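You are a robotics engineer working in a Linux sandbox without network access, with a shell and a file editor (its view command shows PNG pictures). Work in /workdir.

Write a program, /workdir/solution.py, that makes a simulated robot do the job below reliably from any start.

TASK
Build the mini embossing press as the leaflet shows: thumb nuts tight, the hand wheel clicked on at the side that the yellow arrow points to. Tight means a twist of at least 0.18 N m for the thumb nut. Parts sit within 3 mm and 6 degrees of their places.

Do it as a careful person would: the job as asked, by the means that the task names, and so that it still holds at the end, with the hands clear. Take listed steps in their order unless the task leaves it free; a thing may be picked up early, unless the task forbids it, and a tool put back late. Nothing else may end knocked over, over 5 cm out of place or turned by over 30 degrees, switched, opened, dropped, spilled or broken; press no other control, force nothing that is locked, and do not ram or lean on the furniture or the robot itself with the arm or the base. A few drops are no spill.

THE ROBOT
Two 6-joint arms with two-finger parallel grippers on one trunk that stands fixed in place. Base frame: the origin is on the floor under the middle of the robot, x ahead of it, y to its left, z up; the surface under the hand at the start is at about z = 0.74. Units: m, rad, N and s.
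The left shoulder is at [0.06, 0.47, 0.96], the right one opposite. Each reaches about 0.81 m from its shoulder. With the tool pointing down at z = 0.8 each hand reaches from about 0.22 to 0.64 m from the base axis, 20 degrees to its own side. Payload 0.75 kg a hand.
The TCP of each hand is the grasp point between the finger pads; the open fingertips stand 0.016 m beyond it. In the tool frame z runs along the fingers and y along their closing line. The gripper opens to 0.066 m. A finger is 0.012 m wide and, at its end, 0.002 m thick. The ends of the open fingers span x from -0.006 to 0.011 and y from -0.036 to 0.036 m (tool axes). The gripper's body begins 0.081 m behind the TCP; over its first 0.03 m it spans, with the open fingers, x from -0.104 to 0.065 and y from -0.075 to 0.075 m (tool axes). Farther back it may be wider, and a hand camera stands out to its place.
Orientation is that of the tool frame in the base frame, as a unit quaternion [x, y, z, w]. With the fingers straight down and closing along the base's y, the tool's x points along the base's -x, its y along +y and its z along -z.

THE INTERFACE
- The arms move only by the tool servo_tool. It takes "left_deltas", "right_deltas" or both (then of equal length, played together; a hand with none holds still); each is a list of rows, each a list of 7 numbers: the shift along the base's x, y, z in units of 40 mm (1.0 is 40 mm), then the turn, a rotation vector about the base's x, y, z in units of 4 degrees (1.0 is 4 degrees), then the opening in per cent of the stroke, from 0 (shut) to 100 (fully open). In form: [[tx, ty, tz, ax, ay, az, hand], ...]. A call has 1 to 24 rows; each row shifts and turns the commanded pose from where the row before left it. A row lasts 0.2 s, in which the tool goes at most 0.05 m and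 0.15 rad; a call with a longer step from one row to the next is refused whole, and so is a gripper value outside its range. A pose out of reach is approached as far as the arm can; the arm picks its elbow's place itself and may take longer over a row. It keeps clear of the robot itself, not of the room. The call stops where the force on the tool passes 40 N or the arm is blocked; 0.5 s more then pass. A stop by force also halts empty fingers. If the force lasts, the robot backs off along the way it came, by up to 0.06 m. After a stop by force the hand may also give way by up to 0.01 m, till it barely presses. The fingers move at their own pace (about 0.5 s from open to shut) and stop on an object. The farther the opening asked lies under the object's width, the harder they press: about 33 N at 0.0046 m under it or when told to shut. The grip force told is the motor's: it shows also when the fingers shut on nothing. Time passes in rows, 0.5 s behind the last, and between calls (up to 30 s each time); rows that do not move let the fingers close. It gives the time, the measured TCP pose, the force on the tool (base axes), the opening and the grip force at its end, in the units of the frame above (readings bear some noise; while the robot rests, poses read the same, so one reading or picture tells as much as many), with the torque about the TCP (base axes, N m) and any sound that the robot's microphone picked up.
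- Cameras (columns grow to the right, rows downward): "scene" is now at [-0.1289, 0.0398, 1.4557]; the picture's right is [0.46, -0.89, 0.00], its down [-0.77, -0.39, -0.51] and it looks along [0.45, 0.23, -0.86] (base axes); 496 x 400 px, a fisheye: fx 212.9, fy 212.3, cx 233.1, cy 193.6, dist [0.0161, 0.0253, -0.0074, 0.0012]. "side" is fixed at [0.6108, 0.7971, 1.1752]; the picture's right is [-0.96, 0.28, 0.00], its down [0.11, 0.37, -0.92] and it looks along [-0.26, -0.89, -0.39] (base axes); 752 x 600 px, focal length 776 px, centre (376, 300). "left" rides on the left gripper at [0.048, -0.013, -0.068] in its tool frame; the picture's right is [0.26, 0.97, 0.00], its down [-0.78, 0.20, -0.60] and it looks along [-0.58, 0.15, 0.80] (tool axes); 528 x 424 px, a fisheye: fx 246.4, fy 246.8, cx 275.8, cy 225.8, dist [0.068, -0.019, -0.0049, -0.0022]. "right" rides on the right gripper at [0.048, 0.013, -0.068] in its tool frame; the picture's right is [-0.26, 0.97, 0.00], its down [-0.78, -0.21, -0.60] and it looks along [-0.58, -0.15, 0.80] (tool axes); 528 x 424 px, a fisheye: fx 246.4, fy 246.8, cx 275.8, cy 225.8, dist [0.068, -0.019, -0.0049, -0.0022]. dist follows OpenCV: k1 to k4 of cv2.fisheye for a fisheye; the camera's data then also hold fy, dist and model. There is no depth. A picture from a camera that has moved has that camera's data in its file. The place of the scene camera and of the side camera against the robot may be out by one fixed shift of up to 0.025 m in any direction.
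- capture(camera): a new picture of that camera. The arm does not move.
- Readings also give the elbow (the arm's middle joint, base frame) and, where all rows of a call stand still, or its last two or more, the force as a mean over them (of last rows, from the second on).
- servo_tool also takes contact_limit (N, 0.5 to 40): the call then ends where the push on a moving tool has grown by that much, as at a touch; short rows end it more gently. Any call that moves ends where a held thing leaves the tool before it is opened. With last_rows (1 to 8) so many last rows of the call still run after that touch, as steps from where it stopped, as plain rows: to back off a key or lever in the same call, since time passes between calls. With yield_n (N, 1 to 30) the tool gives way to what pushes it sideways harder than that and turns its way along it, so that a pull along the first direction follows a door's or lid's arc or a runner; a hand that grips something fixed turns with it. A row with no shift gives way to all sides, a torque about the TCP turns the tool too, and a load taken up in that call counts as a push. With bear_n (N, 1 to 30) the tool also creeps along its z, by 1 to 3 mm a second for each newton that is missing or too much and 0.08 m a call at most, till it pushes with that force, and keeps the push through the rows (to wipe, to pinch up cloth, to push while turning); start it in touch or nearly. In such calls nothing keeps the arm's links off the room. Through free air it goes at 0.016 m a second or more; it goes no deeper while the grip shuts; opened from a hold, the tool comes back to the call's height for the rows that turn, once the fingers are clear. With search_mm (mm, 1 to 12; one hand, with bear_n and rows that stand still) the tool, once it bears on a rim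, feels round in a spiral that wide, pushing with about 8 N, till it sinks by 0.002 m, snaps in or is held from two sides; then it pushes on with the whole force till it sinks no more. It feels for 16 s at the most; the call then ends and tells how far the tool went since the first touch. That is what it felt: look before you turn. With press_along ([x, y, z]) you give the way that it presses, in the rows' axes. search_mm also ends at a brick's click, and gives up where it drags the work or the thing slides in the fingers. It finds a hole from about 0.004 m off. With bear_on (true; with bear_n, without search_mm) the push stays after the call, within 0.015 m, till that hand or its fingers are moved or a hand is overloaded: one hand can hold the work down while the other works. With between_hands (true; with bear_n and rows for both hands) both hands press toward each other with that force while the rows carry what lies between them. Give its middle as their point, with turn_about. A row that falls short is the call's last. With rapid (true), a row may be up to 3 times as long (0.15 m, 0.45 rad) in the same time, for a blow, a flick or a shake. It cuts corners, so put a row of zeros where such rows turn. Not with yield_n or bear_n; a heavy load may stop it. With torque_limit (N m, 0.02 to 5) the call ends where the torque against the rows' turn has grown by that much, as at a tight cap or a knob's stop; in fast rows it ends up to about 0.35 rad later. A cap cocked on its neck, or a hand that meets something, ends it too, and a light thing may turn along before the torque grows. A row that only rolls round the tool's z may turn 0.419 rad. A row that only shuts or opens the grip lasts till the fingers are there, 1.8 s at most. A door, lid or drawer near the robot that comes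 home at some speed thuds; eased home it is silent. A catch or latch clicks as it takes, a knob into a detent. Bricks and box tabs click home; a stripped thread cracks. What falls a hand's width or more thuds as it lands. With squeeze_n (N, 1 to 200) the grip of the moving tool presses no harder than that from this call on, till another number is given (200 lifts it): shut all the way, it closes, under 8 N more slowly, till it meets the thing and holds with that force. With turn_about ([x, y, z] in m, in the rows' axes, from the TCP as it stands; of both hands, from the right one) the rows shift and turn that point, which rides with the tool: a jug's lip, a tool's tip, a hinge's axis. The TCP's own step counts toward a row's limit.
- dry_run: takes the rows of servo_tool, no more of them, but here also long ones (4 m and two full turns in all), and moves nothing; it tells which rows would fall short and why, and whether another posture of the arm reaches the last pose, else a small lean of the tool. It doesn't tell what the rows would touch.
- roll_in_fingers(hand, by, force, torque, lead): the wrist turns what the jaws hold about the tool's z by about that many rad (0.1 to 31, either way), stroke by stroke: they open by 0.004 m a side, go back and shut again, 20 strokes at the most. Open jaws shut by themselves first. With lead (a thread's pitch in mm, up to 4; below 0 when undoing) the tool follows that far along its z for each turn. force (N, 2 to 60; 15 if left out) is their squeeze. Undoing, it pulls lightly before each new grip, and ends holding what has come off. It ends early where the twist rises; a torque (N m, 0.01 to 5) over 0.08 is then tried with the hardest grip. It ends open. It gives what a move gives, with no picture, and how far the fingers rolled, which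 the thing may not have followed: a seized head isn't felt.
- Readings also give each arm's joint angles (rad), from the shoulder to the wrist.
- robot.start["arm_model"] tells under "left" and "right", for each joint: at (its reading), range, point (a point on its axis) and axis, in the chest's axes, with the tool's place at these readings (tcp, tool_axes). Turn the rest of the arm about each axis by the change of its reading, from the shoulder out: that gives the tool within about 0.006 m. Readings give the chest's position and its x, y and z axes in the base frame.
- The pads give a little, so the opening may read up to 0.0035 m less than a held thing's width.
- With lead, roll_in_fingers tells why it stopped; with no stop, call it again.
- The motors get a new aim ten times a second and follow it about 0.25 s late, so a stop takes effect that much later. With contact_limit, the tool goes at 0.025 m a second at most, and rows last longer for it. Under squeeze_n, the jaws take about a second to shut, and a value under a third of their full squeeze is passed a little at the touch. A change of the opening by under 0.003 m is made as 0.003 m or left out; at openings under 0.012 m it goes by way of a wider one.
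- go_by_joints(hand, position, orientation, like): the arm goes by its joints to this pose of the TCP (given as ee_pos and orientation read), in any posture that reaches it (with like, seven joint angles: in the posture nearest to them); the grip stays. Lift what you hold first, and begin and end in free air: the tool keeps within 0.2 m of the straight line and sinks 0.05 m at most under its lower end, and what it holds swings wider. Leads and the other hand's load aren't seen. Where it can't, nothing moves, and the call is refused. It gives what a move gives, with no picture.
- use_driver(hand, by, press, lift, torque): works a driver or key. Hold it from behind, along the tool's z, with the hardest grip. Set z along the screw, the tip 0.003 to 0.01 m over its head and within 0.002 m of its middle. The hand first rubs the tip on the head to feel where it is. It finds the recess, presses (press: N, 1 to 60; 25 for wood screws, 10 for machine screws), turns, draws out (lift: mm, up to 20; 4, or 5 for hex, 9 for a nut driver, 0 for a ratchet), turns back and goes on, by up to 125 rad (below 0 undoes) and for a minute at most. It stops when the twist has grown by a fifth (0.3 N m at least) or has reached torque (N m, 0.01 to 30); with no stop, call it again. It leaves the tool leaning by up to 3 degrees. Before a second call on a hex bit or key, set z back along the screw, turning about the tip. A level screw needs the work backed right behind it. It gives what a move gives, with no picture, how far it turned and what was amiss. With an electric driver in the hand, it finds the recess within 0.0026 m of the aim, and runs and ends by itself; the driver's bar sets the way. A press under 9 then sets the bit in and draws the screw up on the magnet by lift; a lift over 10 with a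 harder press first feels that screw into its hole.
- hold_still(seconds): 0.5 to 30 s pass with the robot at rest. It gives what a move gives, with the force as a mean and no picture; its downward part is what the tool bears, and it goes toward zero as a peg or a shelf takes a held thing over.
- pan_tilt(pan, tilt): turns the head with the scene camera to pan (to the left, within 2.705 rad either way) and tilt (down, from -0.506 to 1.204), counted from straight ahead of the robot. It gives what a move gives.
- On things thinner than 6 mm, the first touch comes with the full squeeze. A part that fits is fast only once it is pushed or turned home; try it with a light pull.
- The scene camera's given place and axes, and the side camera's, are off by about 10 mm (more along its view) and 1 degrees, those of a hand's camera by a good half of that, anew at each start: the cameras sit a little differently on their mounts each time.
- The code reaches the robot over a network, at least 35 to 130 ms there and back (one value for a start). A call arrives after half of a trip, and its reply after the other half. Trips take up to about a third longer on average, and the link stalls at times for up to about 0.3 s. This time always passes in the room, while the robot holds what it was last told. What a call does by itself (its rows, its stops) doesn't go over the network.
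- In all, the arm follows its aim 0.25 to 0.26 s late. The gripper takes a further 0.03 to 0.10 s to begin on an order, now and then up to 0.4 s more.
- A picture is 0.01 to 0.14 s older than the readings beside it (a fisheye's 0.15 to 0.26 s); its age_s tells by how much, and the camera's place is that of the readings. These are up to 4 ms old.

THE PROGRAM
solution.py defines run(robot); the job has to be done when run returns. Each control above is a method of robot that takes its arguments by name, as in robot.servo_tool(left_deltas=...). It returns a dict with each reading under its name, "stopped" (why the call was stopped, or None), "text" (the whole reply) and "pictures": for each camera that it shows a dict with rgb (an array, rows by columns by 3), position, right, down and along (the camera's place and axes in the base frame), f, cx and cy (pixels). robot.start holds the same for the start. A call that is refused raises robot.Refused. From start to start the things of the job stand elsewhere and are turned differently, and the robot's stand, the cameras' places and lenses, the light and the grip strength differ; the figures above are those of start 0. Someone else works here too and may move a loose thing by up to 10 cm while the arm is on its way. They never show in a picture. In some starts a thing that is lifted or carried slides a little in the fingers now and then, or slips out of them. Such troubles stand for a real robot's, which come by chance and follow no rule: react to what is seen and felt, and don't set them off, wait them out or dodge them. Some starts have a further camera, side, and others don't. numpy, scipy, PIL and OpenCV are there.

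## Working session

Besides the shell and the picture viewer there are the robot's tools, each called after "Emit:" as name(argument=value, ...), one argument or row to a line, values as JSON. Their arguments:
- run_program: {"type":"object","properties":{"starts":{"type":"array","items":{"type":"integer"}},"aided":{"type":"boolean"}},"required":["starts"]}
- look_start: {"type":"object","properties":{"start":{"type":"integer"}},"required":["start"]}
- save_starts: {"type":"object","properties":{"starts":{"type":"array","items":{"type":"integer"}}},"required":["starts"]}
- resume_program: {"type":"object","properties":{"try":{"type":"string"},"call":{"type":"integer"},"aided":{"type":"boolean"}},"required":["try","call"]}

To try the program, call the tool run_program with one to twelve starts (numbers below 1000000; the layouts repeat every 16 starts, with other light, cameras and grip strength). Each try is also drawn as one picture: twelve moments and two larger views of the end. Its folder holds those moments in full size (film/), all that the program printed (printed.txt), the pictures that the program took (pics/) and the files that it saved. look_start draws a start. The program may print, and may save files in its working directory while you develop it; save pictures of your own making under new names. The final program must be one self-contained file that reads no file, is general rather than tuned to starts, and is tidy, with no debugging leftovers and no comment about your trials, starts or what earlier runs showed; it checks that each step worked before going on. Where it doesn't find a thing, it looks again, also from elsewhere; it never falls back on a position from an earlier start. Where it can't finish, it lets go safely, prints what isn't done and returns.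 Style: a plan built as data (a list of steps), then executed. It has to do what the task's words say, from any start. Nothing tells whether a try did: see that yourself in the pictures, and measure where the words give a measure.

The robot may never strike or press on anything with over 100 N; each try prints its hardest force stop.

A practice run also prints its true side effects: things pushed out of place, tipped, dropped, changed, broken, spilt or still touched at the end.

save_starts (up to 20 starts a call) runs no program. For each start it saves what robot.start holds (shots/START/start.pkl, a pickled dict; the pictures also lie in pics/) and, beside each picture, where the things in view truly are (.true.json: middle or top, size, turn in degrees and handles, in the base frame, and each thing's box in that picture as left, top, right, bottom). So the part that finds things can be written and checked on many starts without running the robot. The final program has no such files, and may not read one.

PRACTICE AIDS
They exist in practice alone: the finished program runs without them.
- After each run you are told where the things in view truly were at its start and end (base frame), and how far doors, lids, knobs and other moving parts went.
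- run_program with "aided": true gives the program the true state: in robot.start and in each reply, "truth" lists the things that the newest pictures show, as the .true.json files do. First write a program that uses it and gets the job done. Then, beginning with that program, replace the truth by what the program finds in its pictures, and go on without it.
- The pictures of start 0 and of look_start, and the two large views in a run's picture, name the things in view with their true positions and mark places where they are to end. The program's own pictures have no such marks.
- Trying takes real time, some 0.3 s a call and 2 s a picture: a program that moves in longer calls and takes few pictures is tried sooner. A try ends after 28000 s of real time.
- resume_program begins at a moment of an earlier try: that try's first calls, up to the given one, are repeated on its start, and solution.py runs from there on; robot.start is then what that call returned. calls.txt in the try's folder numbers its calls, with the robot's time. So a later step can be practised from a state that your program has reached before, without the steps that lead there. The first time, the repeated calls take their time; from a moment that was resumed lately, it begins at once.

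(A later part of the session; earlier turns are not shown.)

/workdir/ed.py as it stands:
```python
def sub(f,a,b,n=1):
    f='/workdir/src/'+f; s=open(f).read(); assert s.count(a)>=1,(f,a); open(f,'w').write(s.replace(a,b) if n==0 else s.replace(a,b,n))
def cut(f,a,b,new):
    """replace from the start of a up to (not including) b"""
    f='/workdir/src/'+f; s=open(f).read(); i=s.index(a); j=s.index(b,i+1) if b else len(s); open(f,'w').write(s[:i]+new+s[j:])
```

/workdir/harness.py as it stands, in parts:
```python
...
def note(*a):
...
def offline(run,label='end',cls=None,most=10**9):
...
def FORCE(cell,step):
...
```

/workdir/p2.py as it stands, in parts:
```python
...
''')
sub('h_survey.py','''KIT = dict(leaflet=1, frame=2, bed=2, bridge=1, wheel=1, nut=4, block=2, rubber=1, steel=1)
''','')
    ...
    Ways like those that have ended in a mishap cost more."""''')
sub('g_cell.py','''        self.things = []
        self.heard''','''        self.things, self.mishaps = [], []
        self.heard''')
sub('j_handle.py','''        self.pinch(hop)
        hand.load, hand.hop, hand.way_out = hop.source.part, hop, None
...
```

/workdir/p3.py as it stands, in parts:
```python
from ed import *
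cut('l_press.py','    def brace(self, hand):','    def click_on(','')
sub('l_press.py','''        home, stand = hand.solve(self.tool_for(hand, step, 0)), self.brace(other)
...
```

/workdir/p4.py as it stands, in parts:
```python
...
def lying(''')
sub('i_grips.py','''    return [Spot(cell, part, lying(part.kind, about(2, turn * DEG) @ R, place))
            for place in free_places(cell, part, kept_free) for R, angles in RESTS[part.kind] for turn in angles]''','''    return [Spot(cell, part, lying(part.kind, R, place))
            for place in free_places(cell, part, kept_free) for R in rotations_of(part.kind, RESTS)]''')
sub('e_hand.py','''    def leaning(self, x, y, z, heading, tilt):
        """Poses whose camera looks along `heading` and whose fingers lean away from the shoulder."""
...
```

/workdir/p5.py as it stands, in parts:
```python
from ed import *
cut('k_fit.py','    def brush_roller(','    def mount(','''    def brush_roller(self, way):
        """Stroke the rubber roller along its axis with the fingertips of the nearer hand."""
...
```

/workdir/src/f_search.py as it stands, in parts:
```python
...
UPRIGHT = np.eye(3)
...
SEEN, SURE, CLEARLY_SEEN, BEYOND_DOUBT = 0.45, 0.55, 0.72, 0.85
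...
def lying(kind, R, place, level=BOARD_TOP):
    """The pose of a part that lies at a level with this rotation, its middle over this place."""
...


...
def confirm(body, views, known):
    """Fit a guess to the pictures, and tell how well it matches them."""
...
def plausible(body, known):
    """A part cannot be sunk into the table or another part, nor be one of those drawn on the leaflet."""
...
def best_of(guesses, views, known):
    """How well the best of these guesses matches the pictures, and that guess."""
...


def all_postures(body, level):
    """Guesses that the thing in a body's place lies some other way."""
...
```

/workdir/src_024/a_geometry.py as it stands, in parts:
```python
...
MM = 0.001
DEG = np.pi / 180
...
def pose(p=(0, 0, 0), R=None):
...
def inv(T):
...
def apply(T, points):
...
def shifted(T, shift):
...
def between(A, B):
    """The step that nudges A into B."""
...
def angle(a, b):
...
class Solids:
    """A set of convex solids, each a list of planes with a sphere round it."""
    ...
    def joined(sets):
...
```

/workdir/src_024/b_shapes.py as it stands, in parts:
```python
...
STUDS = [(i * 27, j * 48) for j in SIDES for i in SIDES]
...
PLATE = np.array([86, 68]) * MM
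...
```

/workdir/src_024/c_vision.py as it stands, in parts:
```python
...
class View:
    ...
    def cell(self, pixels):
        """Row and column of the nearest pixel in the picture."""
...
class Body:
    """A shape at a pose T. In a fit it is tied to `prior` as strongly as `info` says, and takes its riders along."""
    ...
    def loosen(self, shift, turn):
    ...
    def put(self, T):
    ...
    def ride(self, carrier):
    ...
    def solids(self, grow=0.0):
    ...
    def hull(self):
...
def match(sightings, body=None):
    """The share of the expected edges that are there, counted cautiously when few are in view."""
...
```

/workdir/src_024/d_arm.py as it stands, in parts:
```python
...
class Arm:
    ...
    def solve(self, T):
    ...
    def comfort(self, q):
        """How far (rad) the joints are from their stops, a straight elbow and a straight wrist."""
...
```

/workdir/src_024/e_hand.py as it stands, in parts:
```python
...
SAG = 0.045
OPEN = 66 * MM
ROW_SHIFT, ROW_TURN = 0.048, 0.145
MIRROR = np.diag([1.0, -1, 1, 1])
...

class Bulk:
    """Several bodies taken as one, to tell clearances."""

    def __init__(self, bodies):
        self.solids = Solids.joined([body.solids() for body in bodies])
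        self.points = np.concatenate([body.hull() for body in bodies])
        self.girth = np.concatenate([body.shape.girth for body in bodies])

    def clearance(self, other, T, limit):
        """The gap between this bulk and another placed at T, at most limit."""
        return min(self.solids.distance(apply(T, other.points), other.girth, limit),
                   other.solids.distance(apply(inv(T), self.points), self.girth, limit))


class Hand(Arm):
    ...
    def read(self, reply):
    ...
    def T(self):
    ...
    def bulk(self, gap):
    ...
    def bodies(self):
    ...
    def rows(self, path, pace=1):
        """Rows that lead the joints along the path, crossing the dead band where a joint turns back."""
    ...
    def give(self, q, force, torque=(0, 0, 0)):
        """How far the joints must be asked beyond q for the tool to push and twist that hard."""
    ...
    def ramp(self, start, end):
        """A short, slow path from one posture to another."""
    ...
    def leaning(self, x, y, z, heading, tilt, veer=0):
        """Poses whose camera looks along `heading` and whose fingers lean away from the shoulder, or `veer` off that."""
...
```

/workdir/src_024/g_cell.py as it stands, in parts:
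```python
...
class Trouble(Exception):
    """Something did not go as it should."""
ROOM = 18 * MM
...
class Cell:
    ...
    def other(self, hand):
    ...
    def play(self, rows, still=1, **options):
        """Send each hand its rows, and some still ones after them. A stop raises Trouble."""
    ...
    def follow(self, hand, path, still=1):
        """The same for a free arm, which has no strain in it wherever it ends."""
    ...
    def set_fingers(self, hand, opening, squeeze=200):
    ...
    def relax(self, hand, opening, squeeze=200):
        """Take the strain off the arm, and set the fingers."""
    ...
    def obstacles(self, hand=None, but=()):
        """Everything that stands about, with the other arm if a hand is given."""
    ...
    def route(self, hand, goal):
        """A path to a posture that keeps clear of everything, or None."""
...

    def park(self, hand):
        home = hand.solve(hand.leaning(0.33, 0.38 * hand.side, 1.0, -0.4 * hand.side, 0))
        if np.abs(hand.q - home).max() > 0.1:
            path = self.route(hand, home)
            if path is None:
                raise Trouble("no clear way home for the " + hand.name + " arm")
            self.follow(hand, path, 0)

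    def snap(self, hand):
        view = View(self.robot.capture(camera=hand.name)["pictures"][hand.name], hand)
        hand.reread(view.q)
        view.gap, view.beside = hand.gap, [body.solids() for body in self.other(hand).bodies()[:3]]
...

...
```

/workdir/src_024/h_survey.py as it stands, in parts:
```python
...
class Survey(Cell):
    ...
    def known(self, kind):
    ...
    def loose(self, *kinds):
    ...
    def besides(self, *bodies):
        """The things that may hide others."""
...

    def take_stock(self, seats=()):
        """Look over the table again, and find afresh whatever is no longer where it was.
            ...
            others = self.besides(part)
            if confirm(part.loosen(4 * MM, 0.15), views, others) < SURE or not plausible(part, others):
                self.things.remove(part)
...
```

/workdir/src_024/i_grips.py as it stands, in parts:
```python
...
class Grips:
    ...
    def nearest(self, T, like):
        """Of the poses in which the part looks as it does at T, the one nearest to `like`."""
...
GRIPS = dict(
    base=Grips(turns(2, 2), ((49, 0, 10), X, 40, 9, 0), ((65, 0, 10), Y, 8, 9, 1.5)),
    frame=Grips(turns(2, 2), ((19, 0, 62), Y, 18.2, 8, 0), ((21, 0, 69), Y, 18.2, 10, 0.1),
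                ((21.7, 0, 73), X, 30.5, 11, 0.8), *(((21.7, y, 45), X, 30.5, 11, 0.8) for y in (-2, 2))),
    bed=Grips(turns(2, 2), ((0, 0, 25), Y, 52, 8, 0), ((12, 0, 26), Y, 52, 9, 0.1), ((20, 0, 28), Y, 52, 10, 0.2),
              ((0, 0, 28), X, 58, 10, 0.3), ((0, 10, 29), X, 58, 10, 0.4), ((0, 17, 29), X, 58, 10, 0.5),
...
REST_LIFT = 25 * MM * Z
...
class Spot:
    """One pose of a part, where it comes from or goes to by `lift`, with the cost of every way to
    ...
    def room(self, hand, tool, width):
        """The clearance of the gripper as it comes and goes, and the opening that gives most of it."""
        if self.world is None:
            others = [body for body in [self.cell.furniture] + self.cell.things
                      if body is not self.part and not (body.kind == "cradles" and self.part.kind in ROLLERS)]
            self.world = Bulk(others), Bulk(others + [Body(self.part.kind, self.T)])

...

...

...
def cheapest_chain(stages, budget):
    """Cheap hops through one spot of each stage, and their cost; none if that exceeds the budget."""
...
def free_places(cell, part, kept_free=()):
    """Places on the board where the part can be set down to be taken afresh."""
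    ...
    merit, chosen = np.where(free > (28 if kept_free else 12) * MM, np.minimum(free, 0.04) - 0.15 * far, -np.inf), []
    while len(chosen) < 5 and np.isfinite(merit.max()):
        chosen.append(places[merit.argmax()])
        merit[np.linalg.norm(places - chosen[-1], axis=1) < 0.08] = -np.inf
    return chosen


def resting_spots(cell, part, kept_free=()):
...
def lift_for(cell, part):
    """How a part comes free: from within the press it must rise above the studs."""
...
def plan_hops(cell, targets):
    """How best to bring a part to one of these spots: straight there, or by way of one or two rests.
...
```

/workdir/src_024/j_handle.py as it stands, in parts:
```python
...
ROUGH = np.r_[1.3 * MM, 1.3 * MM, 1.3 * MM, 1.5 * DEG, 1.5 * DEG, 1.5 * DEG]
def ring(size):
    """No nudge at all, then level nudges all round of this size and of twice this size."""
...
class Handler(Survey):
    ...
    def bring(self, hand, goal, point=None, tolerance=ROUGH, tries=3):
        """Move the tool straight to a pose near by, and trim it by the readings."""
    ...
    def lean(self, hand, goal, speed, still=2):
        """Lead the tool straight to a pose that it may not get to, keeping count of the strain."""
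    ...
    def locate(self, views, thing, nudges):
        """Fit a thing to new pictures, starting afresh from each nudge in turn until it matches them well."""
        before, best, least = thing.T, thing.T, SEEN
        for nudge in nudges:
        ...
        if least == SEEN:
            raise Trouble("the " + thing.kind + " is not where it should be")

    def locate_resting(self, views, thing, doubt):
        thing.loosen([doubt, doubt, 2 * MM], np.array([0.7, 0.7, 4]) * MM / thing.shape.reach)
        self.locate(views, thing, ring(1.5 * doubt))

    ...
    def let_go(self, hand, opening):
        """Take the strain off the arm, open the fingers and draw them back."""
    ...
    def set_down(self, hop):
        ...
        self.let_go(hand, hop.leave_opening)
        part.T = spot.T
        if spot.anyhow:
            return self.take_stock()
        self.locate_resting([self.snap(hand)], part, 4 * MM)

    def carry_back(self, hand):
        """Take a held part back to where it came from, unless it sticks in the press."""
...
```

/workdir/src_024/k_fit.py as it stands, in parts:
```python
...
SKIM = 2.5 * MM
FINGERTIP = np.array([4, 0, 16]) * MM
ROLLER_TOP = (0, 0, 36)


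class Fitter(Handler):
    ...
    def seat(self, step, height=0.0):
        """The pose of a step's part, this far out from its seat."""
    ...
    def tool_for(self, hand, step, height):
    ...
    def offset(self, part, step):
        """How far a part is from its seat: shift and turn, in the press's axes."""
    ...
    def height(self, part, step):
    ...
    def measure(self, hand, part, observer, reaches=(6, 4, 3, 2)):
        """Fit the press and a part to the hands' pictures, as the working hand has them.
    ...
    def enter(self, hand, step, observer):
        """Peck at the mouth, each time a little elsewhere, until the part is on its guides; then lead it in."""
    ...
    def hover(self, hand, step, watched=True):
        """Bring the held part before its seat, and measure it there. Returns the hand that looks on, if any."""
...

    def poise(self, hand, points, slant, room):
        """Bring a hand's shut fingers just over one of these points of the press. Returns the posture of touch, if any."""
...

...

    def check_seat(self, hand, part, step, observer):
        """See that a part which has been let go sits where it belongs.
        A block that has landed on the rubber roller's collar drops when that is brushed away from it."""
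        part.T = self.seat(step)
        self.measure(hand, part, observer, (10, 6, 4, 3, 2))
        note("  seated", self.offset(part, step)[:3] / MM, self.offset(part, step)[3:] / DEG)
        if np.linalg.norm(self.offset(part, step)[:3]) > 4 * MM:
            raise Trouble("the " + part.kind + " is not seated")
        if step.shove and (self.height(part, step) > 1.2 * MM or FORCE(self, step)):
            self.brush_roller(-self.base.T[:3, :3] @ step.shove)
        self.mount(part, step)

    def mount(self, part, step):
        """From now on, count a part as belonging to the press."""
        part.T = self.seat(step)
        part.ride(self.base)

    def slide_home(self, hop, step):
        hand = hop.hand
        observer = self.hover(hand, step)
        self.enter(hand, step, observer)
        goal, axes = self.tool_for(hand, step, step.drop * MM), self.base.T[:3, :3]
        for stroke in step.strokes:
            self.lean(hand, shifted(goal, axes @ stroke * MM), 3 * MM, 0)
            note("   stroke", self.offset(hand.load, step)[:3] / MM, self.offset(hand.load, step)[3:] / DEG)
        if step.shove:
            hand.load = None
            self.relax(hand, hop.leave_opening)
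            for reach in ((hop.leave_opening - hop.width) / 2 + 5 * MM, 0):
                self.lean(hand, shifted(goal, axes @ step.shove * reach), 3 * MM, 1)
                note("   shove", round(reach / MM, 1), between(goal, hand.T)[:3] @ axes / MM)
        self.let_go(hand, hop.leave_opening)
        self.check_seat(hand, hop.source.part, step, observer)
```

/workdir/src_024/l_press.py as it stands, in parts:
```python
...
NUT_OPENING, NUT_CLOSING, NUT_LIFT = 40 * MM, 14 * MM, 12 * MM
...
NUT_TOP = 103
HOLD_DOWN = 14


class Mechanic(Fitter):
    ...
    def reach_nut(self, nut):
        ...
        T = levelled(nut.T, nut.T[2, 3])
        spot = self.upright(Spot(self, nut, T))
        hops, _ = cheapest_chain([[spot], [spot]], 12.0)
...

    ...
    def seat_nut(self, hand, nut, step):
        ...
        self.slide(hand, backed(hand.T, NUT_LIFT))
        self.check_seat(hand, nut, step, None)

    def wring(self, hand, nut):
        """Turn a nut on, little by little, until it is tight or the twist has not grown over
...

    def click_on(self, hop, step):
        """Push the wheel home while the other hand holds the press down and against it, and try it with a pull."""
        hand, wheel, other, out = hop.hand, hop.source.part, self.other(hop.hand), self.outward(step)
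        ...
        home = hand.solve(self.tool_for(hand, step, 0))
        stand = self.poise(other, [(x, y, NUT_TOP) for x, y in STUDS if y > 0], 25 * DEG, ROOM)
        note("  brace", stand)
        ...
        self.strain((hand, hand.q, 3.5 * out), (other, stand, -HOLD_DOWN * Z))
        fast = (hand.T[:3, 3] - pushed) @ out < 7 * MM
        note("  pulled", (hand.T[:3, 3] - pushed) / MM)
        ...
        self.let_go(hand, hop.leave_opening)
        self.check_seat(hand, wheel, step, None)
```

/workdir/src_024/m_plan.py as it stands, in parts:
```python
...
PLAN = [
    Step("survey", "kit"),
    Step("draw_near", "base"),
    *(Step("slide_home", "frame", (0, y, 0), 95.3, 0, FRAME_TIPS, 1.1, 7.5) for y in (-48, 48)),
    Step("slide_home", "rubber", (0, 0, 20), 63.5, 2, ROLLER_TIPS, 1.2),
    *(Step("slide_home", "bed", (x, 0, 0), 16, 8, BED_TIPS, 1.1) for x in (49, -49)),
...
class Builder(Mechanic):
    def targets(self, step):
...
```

```bash
cd /workdir; cat > e6.py <<'E'
from ed import *
# --- posture review
sub('h_survey.py','''    def take_stock(self, seats=()):''','''    def review(self, part, views, quality):
        """Where a part matches its pictures only so-so, try whether it lies some other way. Returns its match."""
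        if quality < CLEARLY_SEEN:
            level = (part.hull()[:, 2] - part.shape.girth).min()
            better, rival = best_of(all_postures(part, level), views, self.besides(part))
            note("  review", part.kind, round(quality, 2), round(better, 2))
            if better > max(quality + 0.1, CLEARLY_SEEN):
                part.put(GRIPS[part.kind].nearest(rival.T, part.T))
                return better
        return quality

    def take_stock(self, seats=()):''')
sub('h_survey.py','''            if confirm(part.loosen(4 * MM, 0.15), views, others) < SURE or not plausible(part, others):''',
'''            quality = confirm(part.loosen(4 * MM, 0.15), views, others)
            if self.review(part, views, quality) < SURE or not plausible(part, others):''')
sub('j_handle.py','''            raise Trouble("the " + thing.kind + " is not where it should be")
''','''            raise Trouble("the " + thing.kind + " is not where it should be")
        return least
''')
sub('j_handle.py','''until it matches them well."""''','''until it matches them well.
        Returns that match."""''')
sub('j_handle.py','''        self.locate(views, thing, ring(1.5 * doubt))''','''        self.review(thing, views, self.locate(views, thing, ring(1.5 * doubt)))''')
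sub('j_handle.py','''        part.T = spot.T
        if spot.anyhow:
            return self.take_stock()
''','''        if spot.anyhow:
            self.things.remove(part)
            return self.take_stock()
        part.T = spot.T
''')
# --- wide berth round the press
cut('e_hand.py','class Bulk:','    def clearance','''class Bulk:
    """Several bodies taken as one, to tell clearances. Those in `swollen` count as larger by BERTH."""

    def __init__(self, bodies, swollen=()):
        self.solids = Solids.joined([body.solids(BERTH * (body in swollen)) for body in bodies])
        self.points = np.concatenate([body.hull() for body in bodies])
        self.girth = np.concatenate([body.shape.girth + BERTH * (body in swollen) for body in bodies])

''')
sub('e_hand.py','OPEN = 66 * MM\n','OPEN, BERTH = 66 * MM, 5 * MM\n')
sub('i_grips.py','''            self.world = Bulk(others), Bulk(others + [Body(self.part.kind, self.T)])''',
'''            press = self.cell.base.riders if self.lift is REST_LIFT else ()
            self.world = Bulk(others, press), Bulk(others + [Body(self.part.kind, self.T)], press)''')
sub('i_grips.py','''and the opening that gives most of it."""''','''and the opening that gives most of it.
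        From a part that lies on the table, it gives the press a wide berth."""''')
sub('l_press.py','Spot(self, nut, T))','Spot(self, nut, T, NUT_LIFT * Z))')
# --- parking
cut('g_cell.py','    def park(self, hand):','    def snap(','''    def park(self, hand, insist=True):
        """Send an arm home, after the other one if that is free and bars the way."""
        home = hand.solve(hand.leaning(0.33, 0.38 * hand.side, 1.0, -0.4 * hand.side, 0))
        if np.abs(hand.q - home).max() > 0.1:
            path = self.route(hand, home)
            if path is None and insist and not self.other(hand).load:
                self.park(self.other(hand), False)
                path = self.route(hand, home)
            if path is None:
                raise Trouble("no clear way home for the " + hand.name + " arm")
            self.follow(hand, path, 0)

''')
# --- shove
sub('k_fit.py','''FINGERTIP = np.array([4, 0, 16]) * MM
ROLLER_TOP = (0, 0, 36)
''','''SETTLED, SEATED = 1.1 * MM, 4 * MM
''')
cut('k_fit.py','    def poise(',None,'''    def check_seat(self, hand, part, step, observer):
        """See that a part which has been let go sits where it belongs."""
        part.T = self.seat(step)
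        self.measure(hand, part, observer, (10, 6, 4, 3, 2))
        note("  seated", self.offset(part, step)[:3] / MM, self.offset(part, step)[3:] / DEG)
        if np.linalg.norm(self.offset(part, step)[:3]) > SEATED:
            raise Trouble("the " + part.kind + " is not seated")

    def mount(self, part, step):
        """From now on, count a part as belonging to the press."""
        part.T = self.seat(step)
        part.ride(self.base)

    def settle(self, hop, step, observer):
        """A block may land on the rubber roller's collar: let it go, and shove it off with one finger."""
        hand, part = hop.hand, hop.source.part
        hand.load = None
        self.relax(hand, hop.leave_opening)
        for again, depth in enumerate(np.array([2, 3, 3.5]) * MM):
            goal, way = self.tool_for(hand, step, step.drop * MM), self.base.T[:3, :3] @ step.shove
            if again:
                self.bring(hand, goal)
            for shift in (-depth * Z, way * ((hop.leave_opening - hop.width) / 2 + 7 * MM) - depth * Z, 0 * Z):
                self.lean(hand, shifted(goal, shift), 3 * MM)
                note("   shove", between(goal, hand.T)[:3] @ self.base.T[:3, :3] / MM)
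            self.let_go(hand, hop.leave_opening)
            self.check_seat(hand, part, step, observer)
            if self.height(part, step) < SETTLED and not FORCE(self, step):
                break

    def slide_home(self, hop, step):
        hand, part = hop.hand, hop.source.part
        observer = self.hover(hand, step)
        self.enter(hand, step, observer)
        goal = self.tool_for(hand, step, step.drop * MM)
        for stroke in step.strokes:
            self.lean(hand, shifted(goal, self.base.T[:3, :3] @ stroke * MM), 3 * MM, 0)
            note("   stroke", self.offset(hand.load, step)[:3] / MM, self.offset(hand.load, step)[3:] / DEG)
        if step.shove:
            self.settle(hop, step, observer)
        else:
            self.let_go(hand, hop.leave_opening)
            self.check_seat(hand, part, step, observer)
        self.mount(part, step)
''')
sub('l_press.py','''        self.check_seat(hand, nut, step, None)
''','''        self.check_seat(hand, nut, step, None)
        self.mount(nut, step)
''')
sub('l_press.py','''        self.check_seat(hand, wheel, step, None)
''','''        self.check_seat(hand, wheel, step, None)
        self.mount(wheel, step)
''')
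sub('l_press.py','HOLD_DOWN = 14\n','HOLD_DOWN = 14\nFINGERTIP = np.array([4, 0, 16]) * MM\n')
sub('l_press.py','''    def click_on(''','''    def poise(self, hand):
        """Bring a hand's shut fingers just over a nut on the side away from the wheel.
        Returns the posture in which they would touch it, if there is one."""
        tops = apply(self.base.T, np.array([(x, y, NUT_TOP) for x, y in STUDS if y > 0]) * MM).T[..., None, None, None]
        headings, tilts, veers = np.meshgrid(np.arange(0, 360, 30) * DEG, np.arange(0, 41, 10) * DEG, [0, 0.5, 0.9])
        tools = hand.leaning(*tops, headings, tilts, hand.side * veers) @ pose(-FINGERTIP)
        merit = np.minimum(hand.comfort(hand.solve(tools)), 0.4) - 0.3 * np.abs(tilts - 25 * DEG) - 0.05 * veers
        world, arm = self.obstacles(), Bulk(self.other(hand).bodies())
        self.set_fingers(hand, 0)
        for k in np.argsort(-merit, None)[:np.count_nonzero(merit > 0.05)]:
            tool = tools.reshape(-1, 4, 4)[k]
            above = shifted(tool, 22 * MM * Z)
            room = min(world.clearance(hand.bulk(0), above, ROOM), arm.clearance(hand.bulk(0), tool, ROOM))
            path = room > 14 * MM and self.route(hand, hand.solve(above))
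            if path:
                self.follow(hand, path, 2)
                self.bring(hand, shifted(tool, 5 * MM * Z), tolerance=2 * ROUGH)
                return hand.solve(tool)
        return None

    def strain(self, *pushes):
        """Have each hand, taken to stand in the posture given with it, push with the force given with it."""
        self.play({hand: hand.rows(hand.ramp(hand.want, q + hand.give(q, force)))
                   for hand, q, force in pushes if q is not None})

    def click_on(''')
sub('l_press.py','self.poise(other, [(x, y, NUT_TOP) for x, y in STUDS if y > 0], 25 * DEG, ROOM)','self.poise(other)')
sub('l_press.py','''        fast = (hand.T[:3, 3] - pushed) @ out < 7 * MM''','''        fast = self.heard and (hand.T[:3, 3] - pushed) @ out < 7 * MM''')
sub('l_press.py','''holds the press down and against it, and try it with a pull."""''','''holds the press down and against it.
        Listen for the click, and try the wheel with a pull."""''')
E
python e6.py; grep -n "def solids" -A3 src/*.py | head; cat dry.py
```

```text
src/c_vision.py:145:    def solids(self, grow=0.0):
src/c_vision.py-146-        return self.shape.convex.moved(self.T, grow)
src/c_vision.py-147-
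src/c_vision.py-148-    def hull(self):
from dev import *
import dev
class Dry(Builder):
    def play(self,rows,still=1,**o):
        for h,r in rows.items():
            self.robot.t+=0.2*(len(r)+still)+0.6
            assert np.isfinite(np.array(r)).all()
            if h.opening<h.gap and not h.load and self.step.kind in('nut','wheel') and h.gap>15*MM and (h.opening>0 or getattr(h,'held',0)): h.q=np.r_[h.q[:5],h.want[5]]
            else: h.q=h.want
            h.twist=.4*(self.step.action=='tighten' or 'torque_limit' in o); h.carry()
        self.robot.log.append((0,0,collections.defaultdict(int)))
    def set_fingers(self,h,op,squeeze=200):
        h.held=op<20*MM; h.opening=op; h.gap=op if op>20*MM else (25*MM if op else getattr(self,'w',25*MM))
    def relax(self,h,op,squeeze=200):
        self.play({h:h.easing()}); self.set_fingers(h,op)
    def pinch(self,hop): self.w=hop.width-1.5*MM; Builder.pinch(self,hop)
    def snap(self,h): return None
    def measure(self,*a): pass
    def locate(self,*a): pass
    def take_stock(self,*a): pass
    def inspect(self,b): return []
def dry(c,first=1,show=False):
    L=[]
    def nt(*a):
        if a[0] in ('STEP','DRAW','TROUBLE','  brace'): L.append(a)
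    dev.note=nt; globals()['note']=nt
    c.robot.log=[]; c.robot.t=0; out=[]
    for step in PLAN[first:]:
        c.step=step; L.clear(); t=time.time()
        try: c.attempt(step)
        except Trouble as e:
            out.append(f'{step.kind} FAIL {e}'); 
            if show: print(traceback.format_exc()[-500:])
            for h in c.hands: h.load=None; h.opening=h.gap=OPEN
            if step.travel and c.loose(step.kind): c.mount(c.loose(step.kind)[0],step)
            continue
        out.append(step.kind[:3]+':'+';'.join(','.join(x[0]+x[-2:].lstrip('t') for x in a[3])+f' {a[4]:.1f}' if a[0]=='STEP' else (str(np.round(a[1][:2]*1000))+str(a[2]) if a[0]=='DRAW' else 'brace'+str(a[1] is not None)) for a in L)+(f'[{time.time()-t:.0f}s]' if time.time()-t>12 else ''))
    return '|'.join(o for o in out if len(o)>4)+f' t={c.robot.t:.0f}'
def views_of(c):
    V=[]
    for i,(k,a,r) in enumerate(c.log[:c.n]):
        if k=='capture' and a['camera'] in HANDS:
            h=c.hands[HANDS.index(a['camera'])]; v=View(r['pictures'][a['camera']],h); v.gap=OPEN; hide(v); V.append(v)
    return V
if __name__=='__main__':
  for run in sys.argv[1:]:
    run,_,label=run.partition(':'); label=int(label or 1)
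    c=offline(run,label,Dry,0); del c.log
    if run<'021':
        V=views_of(c); c.things=[t for t in c.things if t.kind!='nut']; c.things+=find('nut',4,V,c.low,c.high,c.besides())
    print(run,dry(c,label,False),resource.getrusage(0).ru_maxrss//1024,flush=True)
```

```bash
cd /workdir; python - <<'E'
s=open('dry.py').read()
s=s.replace("def locate(self,*a): pass","def locate(self,*a): return 1\n    def strain(self,*a): Builder.strain(self,*a); self.heard='snap'\n    def set_down(self,hop):\n        Builder.set_down(self,hop); p=hop.source.part\n        if p not in self.things: p.T=hop.target.T; self.things.append(p)")
open('dry.py','w').write(s)
E
export OMP_NUM_THREADS=1; (timeout 560 python dry.py 024_start64 024_start68 024_start69 024_start70 024_start71 024_start72 > o1.txt 2>&1 &) ; timeout 560 python dry.py 024_start65 024_start73 024_start75 024_start76 024_start77 024_start79 > o2.txt 2>&1; sleep 15; cat o1.txt o2.txt
```

```text
024_start64 bas:[-96. -24.]['nut', 'nut'];[-96. -24.]['nut'];[-96. -24.][]|fra:l30 0.3|fra:l6 0.2|rub:l0 0.2|bed:r6 2.4[12s]|bed:l18 0.3|blo:l30 1.2|blo:l24,l0 2.4;l0 0.9|ste:r12 0.1|bri:r6 1.3|nut:r0 0.4|nut:r0 0.5|nut:l0 0.4|nut:r36,l30,l0 8.3;l30,l0 4.4;l0 0.5|whe:r6 0.2;braceTrue t=1125 179
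024_start68 bas:[-72. -24.][]|fra:l30 0.5|fra:l12 0.2|rub:l6 0.3|bed:l12 2.2|bed:r12 0.3|blo:l30 1.2|blo:l42 3.9;l54 2.1[15s]|ste:r12 0.1|bri:r54 1.2|nut:r0 0.4|nut:r0 0.7|nut:l0 0.5|nut:r18,l0 3.4;l0 0.5|whe:r6 0.2;braceTrue t=1076 220
024_start69 bas:[-104.   32.]['nut', 'nut'];[-104.   32.]['nut'];[-104.   32.][]|fra:l12 0.2|fra:l12 0.2|rub:l0 0.1|bed:l0 0.5|bed:r30,l24 3.0;l24 0.7|blo:l0 0.9|blo:l42,l0 2.8;l0 1.0|ste:r43 0.9|bri:r54 2.6|nut:l0 0.4|nut:l0 0.6|nut:r6,l0 2.6;l0 0.6|nut:r12,l0 3.1;l0 0.6|whe:r19 0.3;braceTrue t=1144 241
024_start70 bas:[-104.  -32.]['nut', 'nut'];[-104.  -32.]['nut'];[-104.  -32.][]|fra:l24 0.4|fra:l6 0.2|rub:l0 0.2|bed:r6 2.1|bed:l18 0.4|blo:l24 1.2|blo:l36 4.2;l12 1.6|ste:r10 0.0|bri:r6 0.6|nut:r0 0.5|nut:r0 0.5|nut:l0 0.3|nut:l0 0.5|whe:r6 0.2;braceTrue t=1012 258
024_start65 bas:[-72.  24.]['nut'];[-72.  24.][]|fra:l6 0.2|fra:l6 0.2|rub:l0 0.1|bed:l6 0.3|bed:r48 1.6|blo:l0 0.9|blo:l0 0.9|ste:l18 0.5|bri:r54 2.1|nut:l0 0.4|nut:l0 1.1|nut:r6,l0 2.3;l0 0.5|nut:r6,l0 2.5;l0 0.5|whe:r16 0.2;braceTrue t=1001 181
024_start73 bas:[-80. -24.]['nut', 'block'];[-80. -24.]['block'];[-80. -24.][]|fra:l30 0.5|fra:l12 0.2|rub:l6 0.3|bed:l12 2.3|bed:r6 0.2|blo:r0 0.9|blo:l0 0.9|ste:r12 0.1|bri:r12 0.8|nut:r0 0.6|nut:r18,r0 3.0;r0 0.6[15s]|nut:l0 0.4|nut:l0 0.5|whe:r6 0.2;braceTrue t=1043 210
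024_start75 bas:[-16.   0.][]|fra:r24 0.4|fra:l48 0.7|rub:r0 0.4|bed:r6 0.3|bed:l0,r6 1.1;r6 0.2|blo:r30 1.3|blo:l42 1.6|ste:r6 0.0|bri:r0 0.4|nut:r0 0.4|nut:r0 0.5|nut:r0 0.6|nut:r0 0.6|whe:r15 0.2;braceTrue t=924 256
024_start76 bas:[-104.  -16.]['nut', 'nut'];[-104.  -16.]['nut'];[-104.  -16.][]|fra:l24 0.3|fra:l12 0.2|rub:l0 0.2|bed:l6 1.0|bed:r6 0.2|blo:l30 1.1|blo:l0 0.9|ste:r12 0.1|bri:r12 0.8|nut:r0 0.4|nut:r0 0.6|nut:l0 0.4|nut:r18,l30,l0 7.5;l30,l0 4.3;l0 0.4|whe:r6 0.2;braceTrue t=1114 257
024_start77 bas:[-104.   -8.]['nut', 'block'];[-104.   -8.]['block'];[-104.   -8.][]|fra:l18,r24 1.3;r24 0.3|fra:l24 0.3|rub:l21 0.8|bed:r6 0.3|bed:l18 0.5|blo:r0 0.9|blo:l18 1.1|ste:r0 0.0|bri:r6 0.7|nut:r0 0.5|nut:r0 0.4|nut:r0 0.4|nut:r12,r0 3.0;r0 0.7|whe:r6 0.2;braceTrue t=1016 283
024_start79 bas:[-40.  -8.][]|fra:r36 0.6|fra:l54 1.2|rub:r6 0.8|bed:r6 0.3|bed:l6,r12 1.2;r6 0.2|blo:r0 0.9|blo:l6,r0 1.8;r0 0.9|ste:r6 0.1|bri:r30 1.1|nut:r0 0.5|nut:r0 0.4|nut:r0 0.5|nut:r6,l42,r0 4.1;l42,r0 3.2;r0 0.5[15s]|whe:r0 0.2;braceTrue t=1083 302
```

```bash
cd /workdir; cat > t85.py <<'E'
from dry import *
run,label=sys.argv[1],int(sys.argv[2])
c=offline(run,label,Dry,0); del c.log; step=PLAN[label]
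print(c.base.T[:3,3],c.known('board')[0].T[:3,3],[(t.kind,t.T[:3,3]) for t in c.loose()])
nut=c.loose('nut')[0]
print(np.array(free_places(c,nut)))
t=time.time(); hops,cost=plan_hops(c,c.targets(step)); print(cost,time.time()-t)
for h in hops: print(h.hand.name,h.cost,h.source.T[:3,3],h.target.T[:3,3],h.target.T[2,2],angle(h.target.T[:3,:3]@h.leave[:3,2],-Z)/DEG)
board=c.known('board')[0]; src=Spot(c,nut,nut.T); tg=c.targets(step)[:1]
for x in np.arange(0.29,0.58,0.03):
    row=[]
    for y in np.arange(-0.06,0.2,0.03):
        p=np.array([x,y,0]); l=apply(inv(c.base.T),p+[0,0,.76])
        if (np.abs(l[:2])<PLATE+0.025).all() or abs(apply(inv(board.T),p)[0])>0.14: row.append('  . '); continue
        ch,co=cheapest_chain([[src],[Spot(c,nut,lying('nut',UPRIGHT,p))],tg],14)
        row.append(f'{co:4.1f}')
    print(round(x,2),' '.join(row),flush=True)
E
OMP_NUM_THREADS=1 timeout 500 python t85.py 024_start64 14
```

```text
[0.39 0.   0.77] [0.45 0.03 0.75] [('wheel', array([ 0.43, -0.23,  0.78])), ('nut', array([ 0.44, -0.09,  0.76]))]
[[ 0.31  0.13  0.75]
 [ 0.53  0.    0.75]
 [ 0.39  0.12  0.75]
 [ 0.43 -0.12  0.75]
 [ 0.47  0.12  0.75]]
8.135034677193877 5.946908950805664
right 2.9589365341388874 [ 0.44 -0.09  0.76] [0.53 0.   0.76] 1.0 36.000000000157726
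left 3.1189898913056324 [0.53 0.   0.76] [0.31 0.13 0.76] 1.0 30.000000000198483
left 0.4571082517493573 [0.31 0.13 0.76] [0.42 0.05 0.87] 0.9999766426168877 0.3916071262512039
0.29   .    .    .    .    .    .    .    .    . 
0.32   .    .    .    .    .    .   6.8  3.9  4.0
0.35   .    .    .    .    .    .  14.0 14.0 14.0
0.38   .    .    .    .    .    .  14.0 14.0 14.0
0.41   .    .    .    .    .    .  14.0 14.0 14.0
0.44   .    .    .    .    .    .  14.0 14.0 14.0
0.47   .    .    .    .    .    .  14.0 14.0 14.0
0.5   .    .    .    .    .    .  14.0 14.0 14.0
0.53 14.0 14.0 14.0 14.0 14.0 14.0 14.0 14.0 14.0
0.56 14.0 14.0 14.0 14.0 14.0 14.0 14.0 14.0 14.0
```

```bash
cd /workdir; cat > e6.py <<'E'
from ed import *
sub('i_grips.py','''    while len(chosen) < 5 and np.isfinite(merit.max()):''','''    spacing = min(3.2 * reach, 0.08)
    while len(chosen) * spacing < 0.39 and np.isfinite(merit.max()):''')
sub('i_grips.py','''chosen[-1], axis=1) < 0.08]''','''chosen[-1], axis=1) < spacing]''')
E
python e6.py; export OMP_NUM_THREADS=1; (timeout 560 python dry.py 024_start64 024_start68 024_start69 024_start70 024_start71 024_start72 > o1.txt 2>&1 &) ; timeout 560 python dry.py 024_start65 024_start73 024_start76 024_start77 024_start79 > o2.txt 2>&1; while pgrep -f dry.py >/dev/null; do sleep 3; done; cat o1.txt o2.txt | sed 's/|fra[^|]*//g; s/|rub[^|]*//'
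```

```text
024_start64 bas:[-96. -24.]['nut', 'nut'];[-96. -24.]['nut'];[-96. -24.][]|bed:r6 2.4[13s]|bed:l18 0.3|blo:l30 1.2|blo:l24,l0 2.4;l0 0.9|ste:r12 0.1|bri:r6 1.3|nut:r0 0.4|nut:r0 0.5|nut:l0 0.4|nut:r36,l36,l0 7.8;l30,l0 4.1;l0 0.5[17s]|whe:r6 0.2;braceTrue t=1144 201
024_start68 bas:[-72. -24.][]|bed:l12 2.2|bed:r12 0.3|blo:l30 1.2|blo:l42 3.9;l54 2.1[19s]|ste:r12 0.1|bri:r54 1.2|nut:r0 0.4|nut:r0 0.7|nut:l0 0.5|nut:r24,l0 3.6;l0 0.5|whe:r6 0.2;braceTrue t=1072 214
024_start69 bas:[-104.   32.]['nut', 'nut'];[-104.   32.]['nut'];[-104.   32.][]|bed:l0 0.5|bed:r30,l24 3.0;l24 0.7|blo:l0 0.9|blo:l30,l6 2.7;l6 1.0|ste:r43 0.9|bri:r54 2.6|nut:l0 0.4|nut:r6,l0 2.8;l0 0.7|nut:l12,l0 2.8;l0 0.6|nut:r12,l0 3.1;l0 0.6|whe:r19 0.3;braceTrue t=1189 287
024_start70 bas:[-104.  -32.]['nut', 'nut'];[-104.  -32.]['nut'];[-104.  -32.][]|bed:r6 2.1|bed:l18 0.4|blo:l24 1.2|blo:l36 4.0;l18 1.1|ste:r10 0.0|bri:r6 0.6|nut:r0 0.5|nut:r0 0.5|nut:l0 0.3|nut:l0 0.5|whe:r6 0.2;braceTrue t=1012 288
024_start71 bas:[-104.  -24.]['nut', 'nut'];[-104.  -24.]['nut'];[-104.  -24.][]|bed:l6 1.2|bed:r6 0.2|blo:l18 1.2|blo:l54 2.1|ste:r12 0.1|bri:r66 1.2|nut:r0 0.4|nut:r0 0.5|nut:l0 0.4|nut:r30,l30,l0 7.8;l30,l0 4.0;l0 0.4[14s]|whe:r6 0.2;braceTrue t=1152 312
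024_start72 bas:[-48. -16.][]|bed:r6 0.3|bed:l30 0.7|blo:r0 0.9|blo:l36,r12 2.7;r0 0.9|ste:r6 0.0|bri:r0 0.4|nut:r0 0.6|nut:r0 0.5|nut:r0 0.4|nut:r0 0.4|whe:r15 0.2;braceTrue t=928 338
024_start65 bas:[-72.  24.]['nut'];[-72.  24.][]|bed:l6 0.3|bed:r48 1.6|blo:l0 0.9|blo:l0 0.9|ste:l18 0.5|bri:r54 2.1|nut:l0 0.4|nut:l0 1.1|nut:r6,l0 2.3;l0 0.5|nut:r6,l0 2.6;l0 0.5|whe:r16 0.2;braceTrue t=1016 197
024_start73 bas:[-80. -24.]['nut', 'block'];[-80. -24.]['block'];[-80. -24.][]|bed:l12 2.3|bed:r6 0.2|blo:r0 0.9|blo:l0 0.9|ste:r12 0.1|bri:r12 0.8|nut:r0 0.6|nut:r18,r0 3.0;r0 0.6[20s]|nut:l0 0.4|nut:l0 0.5|whe:r6 0.2;braceTrue t=1086 269
024_start76 bas:[-104.  -16.]['nut', 'nut'];[-104.  -16.]['nut'];[-104.  -16.][]|bed:l6 1.0|bed:r6 0.2|blo:l30 1.1|blo:l0 0.9|ste:r12 0.1|bri:r12 0.8|nut:r0 0.4|nut:r0 0.6|nut:l0 0.4|nut:r18,l30,l0 7.6;l30,l0 4.3;l0 0.4[17s]|whe:r6 0.2;braceTrue t=1124 314
024_start77 bas:[-104.   -8.]['nut', 'block'];[-104.   -8.]['block'];[-104.   -8.][]|bed:r6 0.3|bed:l18 0.5|blo:r0 0.9|blo:l18 1.1|ste:r0 0.0|bri:r6 0.7|nut:r0 0.5|nut:r0 0.4|nut:r0 0.4|nut:r12,r0 3.0;r0 0.7|whe:r6 0.2;braceTrue t=1033 314
024_start79 bas:[-40.  -8.][]|bed:r6 0.3|bed:l6,r12 1.2;r6 0.2|blo:r0 0.9|blo:l6,r0 1.8;r0 0.9|ste:r6 0.1|bri:r30 1.1|nut:r0 0.5|nut:r0 0.4|nut:r0 0.5|nut:r6,l42,r0 4.1;l42,r0 3.2;r0 0.5[23s]|whe:r0 0.2;braceTrue t=1083 314
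```

```bash
cd /workdir; sed -i 's/for x in np.arange(0.29,0.58,0.03):/for x in np.arange(0.30,0.37,0.012):/; s/for y in np.arange(-0.06,0.2,0.03):/for y in np.arange(0.10,0.25,0.015):/' t85.py; (OMP_NUM_THREADS=1 timeout 400 python t85.py 024_start64 14 > o1.txt 2>&1 &); OMP_NUM_THREADS=1 timeout 400 python t85.py 024_start76 14; sleep 5; cat o1.txt
```

```text
[0.36 0.04 0.77] [0.45 0.03 0.75] [('wheel', array([ 0.42, -0.22,  0.78])), ('nut', array([ 0.46, -0.16,  0.76]))]
[[ 0.31 -0.08  0.75]
 [ 0.5  -0.    0.75]
 [ 0.48 -0.04  0.75]
 [ 0.54 -0.    0.75]
 [ 0.35 -0.08  0.75]
 [ 0.51  0.04  0.75]
 [ 0.42 -0.11  0.75]
 [ 0.52 -0.04  0.75]
 [ 0.58 -0.    0.75]
 [ 0.55  0.04  0.75]]
14.0 0.14219141006469727
Traceback (most recent call last):
  File "/workdir/t85.py", line 8, in <module>
    for h in hops: print(h.hand.name,h.cost,h.source.T[:3,3],h.target.T[:3,3],h.target.T[2,2],angle(h.target.T[:3,:3]@h.leave[:3,2],-Z)/DEG)
             ^^^^
TypeError: 'NoneType' object is not iterable
```

```bash
cd /workdir; cat o1.txt; awk '/MARK 14 /{f=1} /MARK 15 /{f=0} f' runs/024_start76/notes.txt | grep "STEP\|TROUBLE\|MARK\|lack" | cut -c1-200
```

```text
[0.39 0.   0.77] [0.45 0.03 0.75] [('wheel', array([ 0.43, -0.23,  0.78])), ('nut', array([ 0.44, -0.09,  0.76]))]
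[[ 0.31  0.13  0.75]
 [ 0.53  0.    0.75]
 [ 0.35  0.13  0.75]
 [ 0.39  0.12  0.75]
 [ 0.53 -0.04  0.75]
 [ 0.43 -0.12  0.75]
 [ 0.53  0.04  0.75]
 [ 0.57  0.    0.75]
 [ 0.43  0.12  0.75]
 [ 0.57 -0.04  0.75]]
7.58270729928777 6.307764053344727
right 2.6463845968143094 [ 0.44 -0.09  0.76] [0.57 0.   0.76] 1.0 36.000000000157755
left 2.8792144507241035 [0.57 0.   0.76] [0.31 0.13 0.76] 1.0 30.000000000198497
left 0.4571082517493573 [0.31 0.13 0.76] [0.42 0.05 0.87] 0.9999766426168877 0.3916071262512039
0.3   .    .    .    .    .    .    .    .    .    . 
0.31   .    .    .    .    .    .    .    .    .    . 
0.32 12.1  3.7  3.9 14.0  3.7  4.0  4.2 14.0 14.0 14.0
MARK 14 653 1411.4 cpu 110 00:43 279
STEP nut (27, 48, 95.5) ['right6', 'left12', 'left0'] 4.95 1411 653
STEP nut (27, 48, 95.5) ['left12', 'left0'] 2.73 1460 674
STEP nut (27, 48, 95.5) ['left0'] 0.73 1511 697
```

```bash
cd /workdir; cat > t86.py <<'E'
from dry import *
c=offline('024_start76',14,Dry,0); del c.log; step=PLAN[14]
t=time.time(); tg=c.targets(step); print(len(tg),[s.least.min() for s in tg],time.time()-t)
nut=c.loose('nut')[0]; print(nut.T)
t=time.time(); r=resting_spots(c,nut); print(len(r),time.time()-t)
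src=Spot(c,nut,nut.T,lift_for(c,nut)); print(src.least.min())
for st in range(3):
    t=time.time(); print(cheapest_chain([[src]]+[r]*st+[tg],14.)[1],time.time()-t,[s.least.min(1) for s in tg])
E
OMP_NUM_THREADS=1 python t86.py
```

```text
1 [np.float64(0.010686471085233684)] 0.002456188201904297
[[ 1.    0.   -0.01  0.46]
 [-0.    1.    0.04 -0.16]
 [ 0.01 -0.04  1.    0.76]
 [ 0.    0.    0.    1.  ]]
130 0.13856911659240723
0.019832715276570524
14.0 2.2649765014648438e-05 [array([0.01,  inf])]
14.0 0.0002639293670654297 [array([0.01,  inf])]
14.0 0.0003032684326171875 [array([0.01,  inf])]
```

```bash
cd /workdir; cat >> t86.py <<'E'
print(np.array([s.least.min(1) for s in r[::13]]), src.least.min(1))
print(np.array([s.T[:3,3] for s in r[::13]]))
print(np.isfinite(tg[0].least).nonzero(), np.isfinite(src.least[1]).nonzero())
E
OMP_NUM_THREADS=1 python t86.py | tail -32
```

```text
1 [np.float64(0.010686471085233684)] 0.002546072006225586
[[ 1.    0.   -0.01  0.46]
 [-0.    1.    0.04 -0.16]
 [ 0.01 -0.04  1.    0.76]
 [ 0.    0.    0.    1.  ]]
130 0.13645672798156738
0.019832715276570524
14.0 2.288818359375e-05 [array([0.01,  inf])]
14.0 0.00028228759765625 [array([0.01,  inf])]
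14.0 0.00031065940856933594 [array([0.01,  inf])]
[[0.1  0.01]
 [0.19 0.17]
 [0.27 0.09]
 [0.3  0.26]
 [0.15 0.01]
 [0.15 0.34]
 [0.36 0.02]
 [0.43 0.16]
 [0.47 0.41]
 [0.23 0.52]] [ inf 0.02]
[[ 0.31 -0.08  0.76]
 [ 0.5  -0.    0.76]
 [ 0.48 -0.04  0.76]
 [ 0.54 -0.    0.76]
 [ 0.35 -0.08  0.76]
 [ 0.51  0.04  0.76]
 [ 0.42 -0.11  0.76]
 [ 0.52 -0.04  0.76]
 [ 0.58 -0.    0.76]
 [ 0.55  0.04  0.76]]
(array([0, 0]), array([30, 90])) (array([23, 24, 25, 26, 27, 28, 29, 30, 31, 32, 33, 34, 86, 87, 88, 89, 90, 91, 92, 93, 94, 95, 96, 97]),)
```

```bash
cd /workdir; cat > e6.py <<'E'
from ed import *
sub('i_grips.py','''    spacing = min(3.2 * reach, 0.08)
    while len(chosen) * spacing < 0.39 and np.isfinite(merit.max()):''','''    while len(chosen) < (12 if reach < 0.02 else 7) and np.isfinite(merit.max()):''')
sub('i_grips.py','''chosen[-1], axis=1) < spacing]''','''chosen[-1], axis=1) < 0.07]''')
E
python e6.py; export OMP_NUM_THREADS=1; (timeout 560 python dry.py 024_start64 024_start68 024_start69 024_start70 024_start71 024_start72 > o1.txt 2>&1 &) ; timeout 560 python dry.py 024_start76:14 024_start65 024_start73 024_start76 024_start77 024_start79 > o2.txt 2>&1; while pgrep -f dry.py >/dev/null; do sleep 3; done; cat o1.txt o2.txt | sed 's/|fra[^|]*//g; s/|rub[^|]*//'
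```

```text
024_start64 bas:[-96. -24.]['nut', 'nut'];[-96. -24.]['nut'];[-96. -24.][]|bed:r6 2.4[13s]|bed:l18 0.3|blo:l30 1.2|blo:l24,l0 2.4;l0 0.9|ste:r12 0.1|bri:r6 1.3|nut:r0 0.4|nut:r0 0.5|nut:l0 0.4|nut:r18,l18,l0 5.6;l18,l0 3.1;l0 0.5[19s]|whe:r6 0.2;braceTrue t=1122 197
024_start68 bas:[-72. -24.][]|bed:l12 2.2|bed:r12 0.3|blo:l30 1.2|blo:l42 3.9;l54 2.1[16s]|ste:r12 0.1|bri:r54 1.2|nut:r0 0.4|nut:r0 0.7|nut:l0 0.5|nut:r18,l0 3.4;l0 0.5|whe:r6 0.2;braceTrue t=1076 246
024_start69 bas:[-104.   32.]['nut', 'nut'];[-104.   32.]['nut'];[-104.   32.][]|bed:l0 0.5|bed:r30,l24 3.0;l24 0.7|blo:l0 0.9|blo:l48,l0 2.6;l0 0.9|ste:r43 0.9|bri:r54 2.6|nut:l0 0.4|nut:l0 0.6|nut:r6,l0 2.6;l0 0.6|nut:r12,l0 3.1;l0 0.6|whe:r19 0.3;braceTrue t=1133 270
024_start70 bas:[-104.  -32.]['nut', 'nut'];[-104.  -32.]['nut'];[-104.  -32.][]|bed:r6 2.1|bed:l18 0.4|blo:l24 1.2|blo:l36 4.1;l0 1.0|ste:r10 0.0|bri:r6 0.6|nut:r0 0.4|nut:r0 0.5|nut:l0 0.3|nut:l0 0.5|whe:r6 0.2;braceTrue t=1023 279
024_start71 bas:[-104.  -24.]['nut', 'nut'];[-104.  -24.]['nut'];[-104.  -24.][]|bed:l6 1.2|bed:r6 0.2|blo:l18 1.2|blo:l54 2.1|ste:r12 0.1|bri:r66 1.2|nut:r0 0.4|nut:r0 0.5|nut:l0 0.4|nut:r30,l42,l0 8.3;l30,l0 4.2;l0 0.4[21s]|whe:r6 0.2;braceTrue t=1139 288
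024_start72 bas:[-48. -16.][]|bed:r6 0.3|bed:l30 0.7|blo:r0 0.9|blo:l36,r0 2.6;r0 0.9|ste:r6 0.0|bri:r0 0.4|nut:r0 0.6|nut:r0 0.5|nut:r0 0.4|nut:r0 0.4|whe:r15 0.2;braceTrue t=928 336
024_start76 nut:r0,l12,l0 4.9;l12,l0 3.1;l0 0.4[19s]|whe:r6 0.2;braceTrue t=347 168
024_start65 bas:[-72.  24.]['nut'];[-72.  24.][]|bed:l6 0.3|bed:r48 1.6|blo:l0 0.9|blo:l0 0.9|ste:l18 0.5|bri:r54 2.1|nut:l0 0.4|nut:l0 1.1|nut:r6,l0 2.3;l0 0.5|nut:r6,l0 2.5;l0 0.5|whe:r16 0.2;braceTrue t=1001 237
024_start73 bas:[-80. -24.]['nut', 'block'];[-80. -24.]['block'];[-80. -24.][]|bed:l12 2.3|bed:r6 0.2|blo:r0 0.9|blo:l0 0.9|ste:r12 0.1|bri:r12 0.8|nut:r0 0.6|nut:r18,r0 3.0;r0 0.6[22s]|nut:l0 0.4|nut:l0 0.5|whe:r6 0.2;braceTrue t=1073 318
024_start76 bas:[-104.  -16.]['nut', 'nut'];[-104.  -16.]['nut'];[-104.  -16.][]|bed:l6 1.0|bed:r6 0.2|blo:l30 1.1|blo:l0 0.9|ste:r12 0.1|bri:r12 0.8|nut:r0 0.4|nut:r0 0.6|nut:l0 0.4|nut:r12,l12,l0 5.6;l12,l0 3.1;l0 0.4[18s]|whe:r6 0.2;braceTrue t=1088 365
024_start77 bas:[-104.   -8.]['nut', 'block'];[-104.   -8.]['block'];[-104.   -8.][]|bed:r6 0.3|bed:l18 0.5|blo:r0 0.9|blo:l18 1.1|ste:r0 0.0|bri:r6 0.7|nut:r0 0.5|nut:r0 0.4|nut:r0 0.4|nut:r12,r0 3.0;r0 0.7|whe:r6 0.2;braceTrue t=1030 365
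024_start79 bas:[-40.  -8.][]|bed:r6 0.3|bed:l6,r12 1.2;r6 0.2|blo:r0 0.9|blo:l6,r0 1.8;r0 0.9|ste:r6 0.1|bri:r30 1.1|nut:r0 0.5|nut:r0 0.4|nut:r0 0.5|nut:r6,l42,r0 4.1;l42,r0 3.2;r0 0.5[23s]|whe:r0 0.2;braceTrue t=1083 365
```

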